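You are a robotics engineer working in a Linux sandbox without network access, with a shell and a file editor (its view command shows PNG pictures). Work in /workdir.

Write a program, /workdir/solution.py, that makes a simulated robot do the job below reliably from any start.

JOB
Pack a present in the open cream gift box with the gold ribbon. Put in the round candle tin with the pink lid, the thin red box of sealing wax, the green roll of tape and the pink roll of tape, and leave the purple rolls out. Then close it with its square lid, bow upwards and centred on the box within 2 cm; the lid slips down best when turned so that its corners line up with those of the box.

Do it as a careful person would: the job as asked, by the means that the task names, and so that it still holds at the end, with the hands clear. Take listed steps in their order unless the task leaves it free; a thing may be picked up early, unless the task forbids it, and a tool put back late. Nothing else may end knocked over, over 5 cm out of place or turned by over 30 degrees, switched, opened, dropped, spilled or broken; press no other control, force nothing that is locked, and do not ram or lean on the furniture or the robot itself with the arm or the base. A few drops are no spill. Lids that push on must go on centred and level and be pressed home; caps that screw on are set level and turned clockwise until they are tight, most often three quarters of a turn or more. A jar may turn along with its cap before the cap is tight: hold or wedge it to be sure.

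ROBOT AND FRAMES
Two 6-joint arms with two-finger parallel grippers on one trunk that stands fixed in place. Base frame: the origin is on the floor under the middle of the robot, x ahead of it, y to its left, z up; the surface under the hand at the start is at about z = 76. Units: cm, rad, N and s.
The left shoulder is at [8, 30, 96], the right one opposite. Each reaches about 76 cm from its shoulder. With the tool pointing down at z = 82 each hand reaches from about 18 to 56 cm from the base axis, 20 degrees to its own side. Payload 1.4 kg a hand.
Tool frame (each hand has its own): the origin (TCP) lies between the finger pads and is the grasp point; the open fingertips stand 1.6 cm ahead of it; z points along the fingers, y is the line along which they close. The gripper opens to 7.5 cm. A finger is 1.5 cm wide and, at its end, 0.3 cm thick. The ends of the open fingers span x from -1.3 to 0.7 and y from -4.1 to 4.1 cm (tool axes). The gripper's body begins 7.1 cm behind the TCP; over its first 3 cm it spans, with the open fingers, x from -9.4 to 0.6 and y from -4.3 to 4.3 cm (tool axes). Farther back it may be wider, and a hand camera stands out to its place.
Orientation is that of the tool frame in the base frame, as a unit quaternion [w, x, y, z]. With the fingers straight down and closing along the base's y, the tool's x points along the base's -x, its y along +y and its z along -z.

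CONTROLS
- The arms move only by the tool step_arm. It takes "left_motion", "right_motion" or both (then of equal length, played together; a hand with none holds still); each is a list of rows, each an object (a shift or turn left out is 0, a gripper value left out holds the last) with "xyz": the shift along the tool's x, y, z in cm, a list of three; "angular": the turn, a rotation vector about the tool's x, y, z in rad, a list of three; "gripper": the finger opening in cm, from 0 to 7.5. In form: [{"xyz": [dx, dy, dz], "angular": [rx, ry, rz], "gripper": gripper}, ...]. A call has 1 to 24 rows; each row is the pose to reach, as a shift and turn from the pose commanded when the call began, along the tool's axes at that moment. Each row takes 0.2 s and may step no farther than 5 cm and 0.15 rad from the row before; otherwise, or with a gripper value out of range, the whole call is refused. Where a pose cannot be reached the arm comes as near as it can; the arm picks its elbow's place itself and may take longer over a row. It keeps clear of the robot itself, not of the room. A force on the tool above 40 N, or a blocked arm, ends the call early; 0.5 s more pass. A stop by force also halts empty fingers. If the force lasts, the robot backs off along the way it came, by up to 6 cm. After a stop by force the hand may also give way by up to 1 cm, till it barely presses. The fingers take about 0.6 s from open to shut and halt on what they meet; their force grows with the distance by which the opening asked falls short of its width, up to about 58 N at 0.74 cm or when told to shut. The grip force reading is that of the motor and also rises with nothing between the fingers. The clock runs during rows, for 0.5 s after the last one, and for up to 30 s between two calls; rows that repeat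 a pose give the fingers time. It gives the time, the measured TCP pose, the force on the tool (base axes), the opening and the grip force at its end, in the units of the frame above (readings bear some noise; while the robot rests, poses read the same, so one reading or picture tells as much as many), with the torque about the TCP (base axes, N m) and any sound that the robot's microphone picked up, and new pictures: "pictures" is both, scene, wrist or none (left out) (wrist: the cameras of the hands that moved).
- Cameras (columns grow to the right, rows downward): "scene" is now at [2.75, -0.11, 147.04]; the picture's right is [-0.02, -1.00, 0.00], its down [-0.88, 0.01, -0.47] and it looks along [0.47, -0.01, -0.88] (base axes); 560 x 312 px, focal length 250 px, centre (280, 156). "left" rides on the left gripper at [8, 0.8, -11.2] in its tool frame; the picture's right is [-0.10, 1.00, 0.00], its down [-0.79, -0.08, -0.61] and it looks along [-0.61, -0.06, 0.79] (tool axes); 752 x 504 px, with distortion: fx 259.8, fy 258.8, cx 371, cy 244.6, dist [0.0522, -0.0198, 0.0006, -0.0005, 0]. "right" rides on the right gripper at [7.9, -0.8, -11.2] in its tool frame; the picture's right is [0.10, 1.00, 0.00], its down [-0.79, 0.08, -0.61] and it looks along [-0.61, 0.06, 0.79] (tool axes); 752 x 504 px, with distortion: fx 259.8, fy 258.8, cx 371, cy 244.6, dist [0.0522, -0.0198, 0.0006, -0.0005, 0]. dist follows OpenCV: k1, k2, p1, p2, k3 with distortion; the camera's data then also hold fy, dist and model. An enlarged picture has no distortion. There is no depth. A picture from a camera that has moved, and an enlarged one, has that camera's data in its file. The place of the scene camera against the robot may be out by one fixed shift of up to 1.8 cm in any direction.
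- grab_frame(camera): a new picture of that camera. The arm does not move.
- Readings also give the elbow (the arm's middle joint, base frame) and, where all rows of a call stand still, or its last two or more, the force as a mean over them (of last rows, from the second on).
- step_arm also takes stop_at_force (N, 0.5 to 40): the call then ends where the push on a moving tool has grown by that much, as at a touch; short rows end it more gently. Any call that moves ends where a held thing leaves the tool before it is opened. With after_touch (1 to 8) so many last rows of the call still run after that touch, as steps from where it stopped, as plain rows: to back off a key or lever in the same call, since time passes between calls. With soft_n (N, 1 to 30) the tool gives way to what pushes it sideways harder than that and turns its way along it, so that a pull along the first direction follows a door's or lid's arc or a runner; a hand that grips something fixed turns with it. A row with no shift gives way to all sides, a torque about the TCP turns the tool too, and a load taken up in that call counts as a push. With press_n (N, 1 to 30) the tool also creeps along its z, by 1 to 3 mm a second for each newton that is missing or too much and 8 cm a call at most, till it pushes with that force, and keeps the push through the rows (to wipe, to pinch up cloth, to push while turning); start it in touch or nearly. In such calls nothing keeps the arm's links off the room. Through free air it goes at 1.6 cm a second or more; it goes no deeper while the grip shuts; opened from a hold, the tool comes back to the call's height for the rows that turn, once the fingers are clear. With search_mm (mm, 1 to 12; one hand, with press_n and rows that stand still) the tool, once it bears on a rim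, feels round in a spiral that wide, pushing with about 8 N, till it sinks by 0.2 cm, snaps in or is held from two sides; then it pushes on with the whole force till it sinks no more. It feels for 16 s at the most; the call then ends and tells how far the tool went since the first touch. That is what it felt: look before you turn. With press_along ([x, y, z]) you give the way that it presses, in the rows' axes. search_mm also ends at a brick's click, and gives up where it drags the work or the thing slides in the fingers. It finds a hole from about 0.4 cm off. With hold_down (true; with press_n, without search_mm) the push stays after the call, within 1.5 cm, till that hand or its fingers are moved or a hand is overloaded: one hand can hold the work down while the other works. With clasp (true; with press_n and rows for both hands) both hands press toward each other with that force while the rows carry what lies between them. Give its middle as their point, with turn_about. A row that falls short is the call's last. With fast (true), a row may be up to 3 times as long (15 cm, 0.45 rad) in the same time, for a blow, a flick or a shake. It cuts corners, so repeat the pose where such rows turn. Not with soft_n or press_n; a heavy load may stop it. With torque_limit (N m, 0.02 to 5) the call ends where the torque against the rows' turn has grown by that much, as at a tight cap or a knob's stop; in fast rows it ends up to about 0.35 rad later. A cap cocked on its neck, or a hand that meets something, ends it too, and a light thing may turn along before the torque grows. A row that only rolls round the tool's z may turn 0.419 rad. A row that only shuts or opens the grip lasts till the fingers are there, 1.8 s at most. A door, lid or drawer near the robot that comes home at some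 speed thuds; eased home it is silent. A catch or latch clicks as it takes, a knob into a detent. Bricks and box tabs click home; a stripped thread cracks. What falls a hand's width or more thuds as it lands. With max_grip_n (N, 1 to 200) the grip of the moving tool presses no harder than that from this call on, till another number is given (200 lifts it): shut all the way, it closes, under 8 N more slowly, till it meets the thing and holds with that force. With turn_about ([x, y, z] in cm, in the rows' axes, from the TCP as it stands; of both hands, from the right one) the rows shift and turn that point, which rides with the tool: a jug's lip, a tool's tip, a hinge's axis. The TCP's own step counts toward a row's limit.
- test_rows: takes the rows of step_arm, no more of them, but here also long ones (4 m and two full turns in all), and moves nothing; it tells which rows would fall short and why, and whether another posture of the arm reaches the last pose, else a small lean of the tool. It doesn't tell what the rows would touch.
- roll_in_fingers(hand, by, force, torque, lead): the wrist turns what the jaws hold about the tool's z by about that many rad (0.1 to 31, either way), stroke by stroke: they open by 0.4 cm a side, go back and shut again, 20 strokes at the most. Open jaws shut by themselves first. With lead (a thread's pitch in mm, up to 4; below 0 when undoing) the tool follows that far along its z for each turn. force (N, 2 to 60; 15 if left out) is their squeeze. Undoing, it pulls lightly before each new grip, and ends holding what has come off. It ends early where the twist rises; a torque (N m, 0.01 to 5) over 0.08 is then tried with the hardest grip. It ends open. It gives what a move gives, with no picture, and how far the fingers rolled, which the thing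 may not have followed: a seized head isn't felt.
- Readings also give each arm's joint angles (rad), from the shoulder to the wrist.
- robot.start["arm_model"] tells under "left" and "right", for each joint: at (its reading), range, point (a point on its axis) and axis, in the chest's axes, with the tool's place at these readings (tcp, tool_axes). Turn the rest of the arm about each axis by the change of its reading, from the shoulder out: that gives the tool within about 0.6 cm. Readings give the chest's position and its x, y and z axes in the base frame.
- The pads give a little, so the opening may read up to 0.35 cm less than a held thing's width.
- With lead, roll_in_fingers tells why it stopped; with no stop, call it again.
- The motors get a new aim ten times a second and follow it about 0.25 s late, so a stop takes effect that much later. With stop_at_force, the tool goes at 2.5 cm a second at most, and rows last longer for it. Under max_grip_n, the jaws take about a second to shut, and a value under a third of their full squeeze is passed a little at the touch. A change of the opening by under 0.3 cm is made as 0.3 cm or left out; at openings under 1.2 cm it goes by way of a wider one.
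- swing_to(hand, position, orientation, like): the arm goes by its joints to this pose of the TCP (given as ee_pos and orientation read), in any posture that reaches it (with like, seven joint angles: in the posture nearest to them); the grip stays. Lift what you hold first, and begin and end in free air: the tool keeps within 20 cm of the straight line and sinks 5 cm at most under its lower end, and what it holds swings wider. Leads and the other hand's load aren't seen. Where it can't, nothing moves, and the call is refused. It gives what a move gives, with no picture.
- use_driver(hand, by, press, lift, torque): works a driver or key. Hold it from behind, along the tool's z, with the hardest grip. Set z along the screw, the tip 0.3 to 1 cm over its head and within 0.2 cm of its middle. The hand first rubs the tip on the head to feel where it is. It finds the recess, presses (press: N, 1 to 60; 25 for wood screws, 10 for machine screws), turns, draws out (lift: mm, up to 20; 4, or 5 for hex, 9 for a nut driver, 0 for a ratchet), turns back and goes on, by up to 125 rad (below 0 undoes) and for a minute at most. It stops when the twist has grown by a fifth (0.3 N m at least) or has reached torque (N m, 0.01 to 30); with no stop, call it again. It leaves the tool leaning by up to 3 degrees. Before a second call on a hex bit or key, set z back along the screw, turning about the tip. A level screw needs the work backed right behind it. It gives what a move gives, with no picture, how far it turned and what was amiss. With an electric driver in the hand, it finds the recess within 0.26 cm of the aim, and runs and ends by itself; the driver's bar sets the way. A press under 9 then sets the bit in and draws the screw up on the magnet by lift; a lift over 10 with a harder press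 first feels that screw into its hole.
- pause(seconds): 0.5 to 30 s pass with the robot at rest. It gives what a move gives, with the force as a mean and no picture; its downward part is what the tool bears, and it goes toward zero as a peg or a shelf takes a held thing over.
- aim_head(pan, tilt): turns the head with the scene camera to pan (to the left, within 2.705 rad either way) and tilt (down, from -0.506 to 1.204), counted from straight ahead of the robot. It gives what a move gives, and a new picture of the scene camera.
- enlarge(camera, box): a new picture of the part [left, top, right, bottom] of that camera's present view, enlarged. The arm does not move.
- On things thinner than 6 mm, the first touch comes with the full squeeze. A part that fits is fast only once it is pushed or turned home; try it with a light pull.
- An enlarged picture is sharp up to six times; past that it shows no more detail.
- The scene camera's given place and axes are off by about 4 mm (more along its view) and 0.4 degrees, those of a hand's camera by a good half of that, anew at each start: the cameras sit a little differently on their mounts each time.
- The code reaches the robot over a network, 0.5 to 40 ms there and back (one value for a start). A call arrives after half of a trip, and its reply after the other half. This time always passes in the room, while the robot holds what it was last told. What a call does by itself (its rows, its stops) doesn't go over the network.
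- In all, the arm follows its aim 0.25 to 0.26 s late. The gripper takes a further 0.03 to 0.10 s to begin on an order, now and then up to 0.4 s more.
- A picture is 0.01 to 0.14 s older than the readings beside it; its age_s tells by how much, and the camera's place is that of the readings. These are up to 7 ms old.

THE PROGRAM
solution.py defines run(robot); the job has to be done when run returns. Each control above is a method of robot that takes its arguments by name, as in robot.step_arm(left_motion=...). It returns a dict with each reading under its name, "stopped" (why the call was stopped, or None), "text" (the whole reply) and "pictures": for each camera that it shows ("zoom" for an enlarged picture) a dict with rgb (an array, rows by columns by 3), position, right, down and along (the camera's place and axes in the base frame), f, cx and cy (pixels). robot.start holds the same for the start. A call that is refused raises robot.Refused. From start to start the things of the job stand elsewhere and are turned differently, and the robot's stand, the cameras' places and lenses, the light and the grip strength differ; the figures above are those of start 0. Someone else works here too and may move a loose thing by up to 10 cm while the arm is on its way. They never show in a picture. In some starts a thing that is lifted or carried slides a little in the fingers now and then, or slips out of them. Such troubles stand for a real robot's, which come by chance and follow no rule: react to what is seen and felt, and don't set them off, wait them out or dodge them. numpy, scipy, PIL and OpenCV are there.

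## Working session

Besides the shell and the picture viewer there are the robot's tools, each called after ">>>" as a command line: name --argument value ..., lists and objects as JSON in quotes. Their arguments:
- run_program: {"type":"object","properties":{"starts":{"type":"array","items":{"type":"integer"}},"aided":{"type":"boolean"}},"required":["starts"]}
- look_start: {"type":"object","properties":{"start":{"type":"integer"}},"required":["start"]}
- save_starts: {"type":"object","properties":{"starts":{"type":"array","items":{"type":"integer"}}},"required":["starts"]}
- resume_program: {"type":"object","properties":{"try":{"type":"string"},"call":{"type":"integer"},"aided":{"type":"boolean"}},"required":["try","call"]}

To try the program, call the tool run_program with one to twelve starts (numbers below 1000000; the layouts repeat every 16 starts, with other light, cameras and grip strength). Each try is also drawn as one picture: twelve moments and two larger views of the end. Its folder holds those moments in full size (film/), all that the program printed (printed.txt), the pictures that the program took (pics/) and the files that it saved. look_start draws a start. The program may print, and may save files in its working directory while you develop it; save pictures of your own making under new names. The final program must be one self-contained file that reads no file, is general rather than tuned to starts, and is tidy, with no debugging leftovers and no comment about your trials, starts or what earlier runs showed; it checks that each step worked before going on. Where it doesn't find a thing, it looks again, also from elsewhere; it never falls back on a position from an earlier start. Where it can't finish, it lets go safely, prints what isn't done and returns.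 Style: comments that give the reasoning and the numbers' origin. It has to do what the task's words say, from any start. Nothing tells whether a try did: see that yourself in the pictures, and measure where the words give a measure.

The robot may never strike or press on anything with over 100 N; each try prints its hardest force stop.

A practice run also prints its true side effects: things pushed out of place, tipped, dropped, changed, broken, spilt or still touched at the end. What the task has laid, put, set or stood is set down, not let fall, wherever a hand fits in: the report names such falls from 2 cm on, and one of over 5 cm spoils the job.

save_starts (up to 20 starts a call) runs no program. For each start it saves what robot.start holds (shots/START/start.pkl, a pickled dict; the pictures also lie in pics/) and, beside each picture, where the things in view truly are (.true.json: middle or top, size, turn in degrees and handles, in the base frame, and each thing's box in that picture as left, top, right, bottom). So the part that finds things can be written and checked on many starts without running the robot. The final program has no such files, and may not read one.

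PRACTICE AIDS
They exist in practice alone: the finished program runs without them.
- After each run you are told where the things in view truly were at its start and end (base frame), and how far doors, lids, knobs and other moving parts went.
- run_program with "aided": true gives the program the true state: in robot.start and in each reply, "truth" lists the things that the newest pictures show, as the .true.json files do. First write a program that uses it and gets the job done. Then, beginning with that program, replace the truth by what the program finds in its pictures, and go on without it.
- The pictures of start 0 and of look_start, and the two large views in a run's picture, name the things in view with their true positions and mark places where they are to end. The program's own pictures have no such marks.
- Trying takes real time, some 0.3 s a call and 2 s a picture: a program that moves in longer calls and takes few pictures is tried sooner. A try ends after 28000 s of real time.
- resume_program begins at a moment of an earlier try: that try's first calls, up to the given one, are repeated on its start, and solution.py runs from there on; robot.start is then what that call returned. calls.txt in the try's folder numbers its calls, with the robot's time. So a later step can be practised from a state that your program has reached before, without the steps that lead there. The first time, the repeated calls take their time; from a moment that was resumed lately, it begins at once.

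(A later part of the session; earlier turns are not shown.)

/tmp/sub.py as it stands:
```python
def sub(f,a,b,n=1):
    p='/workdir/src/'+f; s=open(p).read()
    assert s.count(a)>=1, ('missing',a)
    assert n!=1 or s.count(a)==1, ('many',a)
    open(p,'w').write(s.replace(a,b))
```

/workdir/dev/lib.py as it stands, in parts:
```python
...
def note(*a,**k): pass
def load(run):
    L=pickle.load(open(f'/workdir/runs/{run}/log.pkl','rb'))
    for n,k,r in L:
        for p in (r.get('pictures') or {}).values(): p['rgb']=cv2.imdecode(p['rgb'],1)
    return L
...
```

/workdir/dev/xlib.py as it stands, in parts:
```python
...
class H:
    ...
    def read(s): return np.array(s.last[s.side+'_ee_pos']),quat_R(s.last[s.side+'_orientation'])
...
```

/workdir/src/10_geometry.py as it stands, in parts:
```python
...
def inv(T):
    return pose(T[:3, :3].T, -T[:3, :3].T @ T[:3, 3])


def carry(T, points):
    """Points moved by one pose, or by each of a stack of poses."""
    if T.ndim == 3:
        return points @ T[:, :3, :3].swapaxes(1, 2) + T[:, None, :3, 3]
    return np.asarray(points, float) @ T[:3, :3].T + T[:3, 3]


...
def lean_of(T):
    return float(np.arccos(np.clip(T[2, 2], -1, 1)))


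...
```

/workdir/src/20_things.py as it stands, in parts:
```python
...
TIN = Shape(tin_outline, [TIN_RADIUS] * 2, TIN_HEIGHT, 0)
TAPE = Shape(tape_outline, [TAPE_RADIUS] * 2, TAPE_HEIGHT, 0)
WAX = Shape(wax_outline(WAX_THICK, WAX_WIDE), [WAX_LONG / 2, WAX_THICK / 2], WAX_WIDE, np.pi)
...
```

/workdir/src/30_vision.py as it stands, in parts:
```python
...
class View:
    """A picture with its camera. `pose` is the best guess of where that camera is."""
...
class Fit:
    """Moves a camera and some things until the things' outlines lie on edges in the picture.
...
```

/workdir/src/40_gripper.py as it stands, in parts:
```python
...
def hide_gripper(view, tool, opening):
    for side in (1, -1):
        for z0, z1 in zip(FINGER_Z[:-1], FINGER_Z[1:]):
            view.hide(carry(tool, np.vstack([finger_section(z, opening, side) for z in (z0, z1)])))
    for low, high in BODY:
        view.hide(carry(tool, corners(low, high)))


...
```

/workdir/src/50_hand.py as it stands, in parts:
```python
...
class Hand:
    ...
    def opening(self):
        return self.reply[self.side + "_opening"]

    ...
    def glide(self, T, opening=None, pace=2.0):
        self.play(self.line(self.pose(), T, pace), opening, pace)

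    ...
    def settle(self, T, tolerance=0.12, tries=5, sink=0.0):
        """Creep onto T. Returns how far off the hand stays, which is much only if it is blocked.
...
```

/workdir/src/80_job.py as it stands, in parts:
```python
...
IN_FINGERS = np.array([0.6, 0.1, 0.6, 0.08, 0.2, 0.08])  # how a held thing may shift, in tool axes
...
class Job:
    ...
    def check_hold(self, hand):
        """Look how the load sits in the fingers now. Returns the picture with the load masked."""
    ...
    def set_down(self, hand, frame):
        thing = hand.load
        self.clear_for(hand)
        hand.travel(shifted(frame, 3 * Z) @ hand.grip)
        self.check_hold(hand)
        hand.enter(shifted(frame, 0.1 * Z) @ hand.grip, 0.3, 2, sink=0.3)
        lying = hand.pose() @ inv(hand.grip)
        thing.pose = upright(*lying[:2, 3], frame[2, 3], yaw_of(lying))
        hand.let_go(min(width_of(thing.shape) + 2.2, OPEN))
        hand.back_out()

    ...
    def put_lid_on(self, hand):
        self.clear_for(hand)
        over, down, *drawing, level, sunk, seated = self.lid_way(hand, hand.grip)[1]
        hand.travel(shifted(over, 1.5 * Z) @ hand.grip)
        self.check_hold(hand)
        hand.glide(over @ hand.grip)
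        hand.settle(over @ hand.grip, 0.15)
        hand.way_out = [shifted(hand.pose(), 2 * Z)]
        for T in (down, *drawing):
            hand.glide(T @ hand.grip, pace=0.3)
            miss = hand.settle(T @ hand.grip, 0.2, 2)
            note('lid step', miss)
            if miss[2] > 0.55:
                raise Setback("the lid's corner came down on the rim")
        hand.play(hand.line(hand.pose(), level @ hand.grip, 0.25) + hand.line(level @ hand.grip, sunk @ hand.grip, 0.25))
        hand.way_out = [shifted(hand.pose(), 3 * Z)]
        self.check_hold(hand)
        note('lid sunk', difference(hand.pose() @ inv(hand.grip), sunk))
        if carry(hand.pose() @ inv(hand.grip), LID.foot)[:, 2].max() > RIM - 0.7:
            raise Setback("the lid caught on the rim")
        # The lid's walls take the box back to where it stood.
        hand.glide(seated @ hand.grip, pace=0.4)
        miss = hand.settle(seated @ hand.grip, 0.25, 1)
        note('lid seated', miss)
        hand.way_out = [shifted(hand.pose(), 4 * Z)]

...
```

```bash
cd /workdir && cat > /tmp/e.py <<'E'
exec(open('/tmp/sub.py').read())
sub('80_job.py','''        self.check_hold(hand)
        hand.glide(over @ hand.grip)
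''','''        self.check_hold(hand)
        width = hand.opening()
        hand.glide(over @ hand.grip)
''')
sub('80_job.py','''            hand.glide(T @ hand.grip, pace=0.3)
            miss = hand.settle(T @ hand.grip, 0.2, 2)
            note('lid step', miss)
''','''            while True:
                hand.glide(T @ hand.grip, pace=0.3)
                miss = hand.settle(T @ hand.grip, 0.2, 2)
                note('lid step', miss, hand.opening())
                if hand.opening() > width - 0.08:
                    break
                # The fingers have closed further: the knot has turned between them.
                self.check_hold(hand)
                width = hand.opening()
''')
E
python3 /tmp/e.py; cat > /tmp/q.py <<'E'
exec(open('/workdir/dev/lib.py').read())
# for presents: in-hand fit against the truth, relative to the first hold picture of that grasp
NM={'candle tin':'rose tin lid','sealing wax':'sealing wax box','green tape':'washi tape roll','pink tape':'washi tape roll'}
R={}
for d in sorted(glob.glob('/workdir/runs/02[0-5]*')):
    L=pickle.load(open(d+'/log.pkl','rb')); i=-1; first=None
    for n,k,r in L:
        if n!='note':
            i+=1
            if n=='grab_frame': rr=r
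            if n=='step_arm' and 'max_grip_n' in k: first=None
            continue
        if 'hold' in k and k['hold'][0] in NM:
            name,side,grip,cam,tool,op=k['hold']
            sh={'c':TIN,'s':WAX}.get(name[0],TAPE)
            if sh is WAX and op>3: continue
            ts=[t for t in rr.get('truth') or [] if t['name']==NM[name]]
            if not ts: continue
            T=tool@inv(grip); c=carry(T,[0,0,{TIN:1.4,WAX:2.3,TAPE:.75}[sh]])
            t=min(ts,key=lambda t:np.linalg.norm(t['centre']-c)); off=t['centre']-c
            p=dict(rr['pictures'][side]); p['rgb']=cv2.imdecode(p['rgb'],1); v=View(p); v.pose=cam; hide_gripper(v,np.eye(4),op)
            f=max((Fit(v,[(sh,inv(grip),IN_FINGERS)],reach=r) for r in (.4,1.5)),key=merit)
            Tf=tool@f.poses[0]; offf=t['centre']-carry(Tf,[0,0,{TIN:1.4,WAX:2.3,TAPE:.75}[sh]])
            if first is None: first=off
            R.setdefault(name[-4:],[]).append((np.linalg.norm(off-first),np.linalg.norm(offf-first),np.linalg.norm(f.step[6:9]),np.degrees(np.linalg.norm(f.step[9:])),abs(t['tilt']-np.degrees(lean_of(T))),f.support[0],f.shown[0]))
            x=R[name[-4:]][-1]
            if x[2]>.55 or x[3]>5 or x[4]>4 or x[0]>.8: print(d[-12:],i,name,np.array(x),f.step[6:9],np.degrees(f.step[9:]))
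for k,r in R.items(): print(k,len(r)); print(np.percentile(r,[0,10,50,90,100],axis=0))
E
python3 /tmp/q.py 2>&1 | tail -70
```

```text
022_start113 145 pink tape [0.25 0.16 0.15 5.77 0.96 1.   0.75] [-0.13 -0.   -0.09] [-0.5   5.71  0.71]
022_start115 136 sealing wax [0.59 0.13 0.63 1.96 0.99 0.91 0.4 ] [ 0.47 -0.    0.41] [0.69 1.61 0.87]
022_start115 138 sealing wax [0.57 0.18 0.63 1.86 0.38 0.86 0.41] [0.47 0.   0.42] [0.72 1.6  0.59]
022_start115 195 pink tape [0.   0.15 0.13 5.16 0.19 0.97 0.75] [-0.11 -0.   -0.07] [-1.06  4.83  1.47]
022_start115 199 pink tape [0.43 0.49 0.08 5.36 1.94 0.97 0.75] [-0.07  0.   -0.05] [ 0.63  5.25 -0.88]
022_start115 206 pink tape [0.46 0.45 0.01 6.22 1.29 0.95 0.75] [-0.   -0.    0.01] [ 2.01  5.18 -2.8 ]
s/023_start1 46 candle tin [0.11 0.14 0.1  5.08 0.4  0.86 0.75] [0.08 0.   0.06] [-1.21  4.65  1.66]
s/023_start3 102 candle tin [0.2  0.33 0.29 5.23 0.55 0.97 0.69] [ 0.28 -0.01 -0.08] [ 0.26 -5.22 -0.13]
s/023_start3 231 sealing wax [0.8  0.32 0.49 3.38 0.54 0.85 0.48] [ 0.13 -0.01  0.47] [-0.77 -3.02  1.33]
s/023_start3 233 sealing wax [1.76 2.38 0.66 0.72 0.03 0.95 0.22] [-0.51  0.   -0.43] [ 0.22  0.51 -0.46]
s/023_start3 236 sealing wax [1.7  1.69 0.   6.16 0.11 0.68 0.26] [-0.  0.  0.] [1.   6.   0.98]
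s/023_start4 45 candle tin [0.1  0.68 0.58 5.86 0.15 1.   0.65] [ 0.46 -0.01 -0.37] [ 0.33 -5.84 -0.23]
s/023_start4 163 green tape [0.08 0.15 0.04 6.16 0.05 0.89 0.73] [-0.03 -0.   -0.02] [ 2.48  4.51 -3.39]
s/023_start6 236 pink tape [0.   0.11 0.1  5.06 0.36 0.92 0.75] [0.08 0.   0.05] [-0.29  5.03  0.4 ]
s/023_start6 238 pink tape [0.22 0.18 0.11 5.03 0.72 0.97 0.75] [0.09 0.   0.07] [ 0.3   5.01 -0.41]
s/023_start7 77 candle tin [0.3  0.11 0.25 6.38 0.99 0.85 0.71] [ 0.24 -0.    0.08] [-0.96 -6.29  0.44]
s/024_start8 72 candle tin [0.27 0.37 0.26 7.86 0.09 0.94 0.65] [ 0.22  0.01 -0.14] [ 1.02 -7.76 -0.67]
s/024_start8 187 green tape [0.19 0.21 0.12 5.04 0.38 0.95 0.75] [-0.1  -0.   -0.07] [-0.82  4.85  1.11]
s/024_start8 218 pink tape [0.   0.11 0.08 5.27 0.35 1.   0.75] [-0.06  0.   -0.04] [-0.33  5.24  0.46]
s/024_start8 220 pink tape [0.09 0.18 0.07 5.2  0.79 0.95 0.75] [-0.06 -0.   -0.04] [ 0.46  5.14 -0.64]
s/024_start8 223 pink tape [0.52 0.5  0.02 6.4  0.28 0.85 0.77] [-0.01  0.   -0.01] [-1.65  5.73  2.34]
s/024_start9 50 candle tin [0.99 1.   0.08 1.07 0.63 0.97 0.69] [-0.03  0.03  0.07] [-0.76 -0.62  0.43]
s/024_start9 92 sealing wax [0.89 1.   0.15 0.63 0.22 0.97 0.36] [-0.14 -0.    0.06] [-0.58 -0.11 -0.2 ]
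s/024_start9 109 sealing wax [0.84 0.87 0.02 0.78 0.11 0.96 0.27] [0.02 0.   0.02] [ 0.64 -0.13 -0.41]
s/024_start9 111 sealing wax [1.03 1.05 0.03 0.84 0.52 0.86 0.26] [0.02 0.   0.02] [ 0.25 -0.12 -0.79]
s/024_start9 217 pink tape [0.06 0.2  0.16 5.47 1.9  0.87 0.75] [-0.13  0.   -0.09] [ 1.42  4.91 -1.96]
025_start200 140 pink tape [0.   0.15 0.12 5.53 0.02 0.92 0.75] [-0.1   0.   -0.07] [-0.26  5.52  0.36]
025_start200 142 pink tape [0.11 0.24 0.12 5.49 0.02 1.   0.75] [-0.1  -0.   -0.07] [ 0.19  5.48 -0.29]
025_start201 69 candle tin [0.77 0.9  0.03 5.05 0.56 1.   0.71] [ 0.02 -0.    0.02] [-1.58  4.29  2.15]
025_start201 72 candle tin [0.99 1.09 0.03 5.23 0.04 1.   0.71] [ 0.03 -0.    0.02] [-1.73  4.34  2.35]
025_start201 102 sealing wax [1.   1.07 0.45 1.68 0.32 1.   0.22] [-0.35 -0.   -0.28] [-0.76  1.23  0.85]
025_start201 136 green tape [0.   0.13 0.1  5.43 0.58 0.95 0.75] [-0.08 -0.   -0.06] [-0.88  5.22  1.23]
025_start201 138 green tape [0.19 0.32 0.11 5.21 0.64 0.92 0.75] [-0.09 -0.   -0.06] [-0.33  5.18  0.45]
025_start201 140 green tape [1.09 1.13 0.12 6.22 0.02 1.   0.75] [0.1  0.   0.07] [-0.84  6.05  1.2 ]
025_start201 144 green tape [0.93 0.98 0.12 6.29 0.13 1.   0.75] [0.1  0.   0.07] [-0.79  6.14  1.13]
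025_start201 167 pink tape [0.21 0.28 0.02 5.82 0.27 0.73 0.79] [-0.   -0.    0.02] [ 2.25  4.4  -3.06]
025_start201 169 pink tape [0.91 0.89 0.09 0.57 0.4  0.9  0.77] [ 0.01  0.01 -0.09] [ 0.22  0.45 -0.26]
025_start201 172 pink tape [1.03 0.99 0.1  1.07 0.5  0.9  0.77] [ 0.02  0.01 -0.09] [ 0.35  0.92 -0.43]
025_start202 109 green tape [ 0.    0.36  0.28 14.47  0.39  1.    0.79] [-0.23  0.   -0.16] [-0.1  14.47  0.14]
025_start202 141 pink tape [0.18 0.14 0.02 7.28 0.59 0.9  0.75] [ 0.02 -0.    0.01] [ 2.6   5.71 -3.69]
025_start202 145 pink tape [0.35 0.34 0.07 5.35 0.74 1.   0.75] [-0.06  0.   -0.04] [ 0.34  5.31 -0.47]
025_start204 109 green tape [0.23 0.19 0.19 5.85 0.28 0.87 0.75] [0.16 0.   0.11] [ 0.37  5.82 -0.53]
025_start204 139 pink tape [0.   0.18 0.16 7.   0.37 0.88 0.77] [0.13 0.   0.09] [ 0.06  7.   -0.1 ]
025_start204 143 pink tape [0.18 0.39 0.25 7.17 0.81 0.98 0.79] [ 0.21 -0.    0.14] [ 0.55  7.1  -0.82]
025_start205 74 sealing wax [0.   0.53 0.65 5.21 0.14 1.   0.37] [-0.6   0.   -0.23] [-0.43 -5.2   0.09]
025_start206 137 green tape [0.38 0.3  0.16 6.75 0.3  0.95 0.75] [ 0.13 -0.    0.09] [ 0.37  6.72 -0.55]
025_start206 140 green tape [0.37 0.36 0.15 6.7  0.01 0.95 0.75] [ 0.13 -0.    0.08] [ 0.37  6.67 -0.53]
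025_start208 103 green tape [ 0.    0.35  0.3  16.26  0.05  0.85  0.79] [0.25 0.   0.17] [-1.56 16.05  2.1 ]
025_start209 101 sealing wax [1.21 0.93 0.32 3.88 0.27 0.81 0.43] [ 0.02 -0.01  0.32] [-0.86 -3.77 -0.33]
025_start209 103 sealing wax [1.12 0.72 0.38 2.33 0.15 0.86 0.43] [ 0.24 -0.01  0.3 ] [-0.83 -2.17 -0.14]
025_start211 144 pink tape [0.   0.31 0.3  6.25 0.77 1.   0.75] [-0.24 -0.   -0.17] [-1.77  5.45  2.5 ]
025_start211 152 pink tape [0.36 0.68 0.36 5.57 0.73 1.   0.75] [-0.29 -0.   -0.2 ] [-1.11  5.24  1.55]
 tin 249
[[0.   0.02 0.01 0.23 0.   0.7  0.65]
 [0.   0.1  0.05 0.48 0.06 0.82 0.67]
 [0.12 0.23 0.13 1.37 0.26 0.94 0.71]
 [0.41 0.52 0.24 4.17 0.7  1.   0.73]
 [2.19 1.3  1.11 7.86 2.37 1.   0.83]]
 wax 235
[[0.   0.02 0.   0.16 0.   0.66 0.21]
 [0.   0.14 0.08 0.53 0.09 0.88 0.26]
 [0.15 0.29 0.19 0.97 0.31 0.97 0.4 ]
 [0.59 0.64 0.36 2.06 0.71 1.   0.44]
 [1.76 2.38 0.66 6.16 1.22 1.   0.48]]
tape 470
[[ 0.    0.01  0.    0.03  0.01  0.5   0.71]
 [ 0.    0.07  0.04  0.23  0.07  0.79  0.75]
 [ 0.15  0.19  0.1   0.61  0.29  0.9   0.75]
 [ 0.4   0.38  0.2   5.48  0.77  1.    0.77]
 [ 1.09  1.13  0.57 16.26  5.02  1.    0.79]]
```

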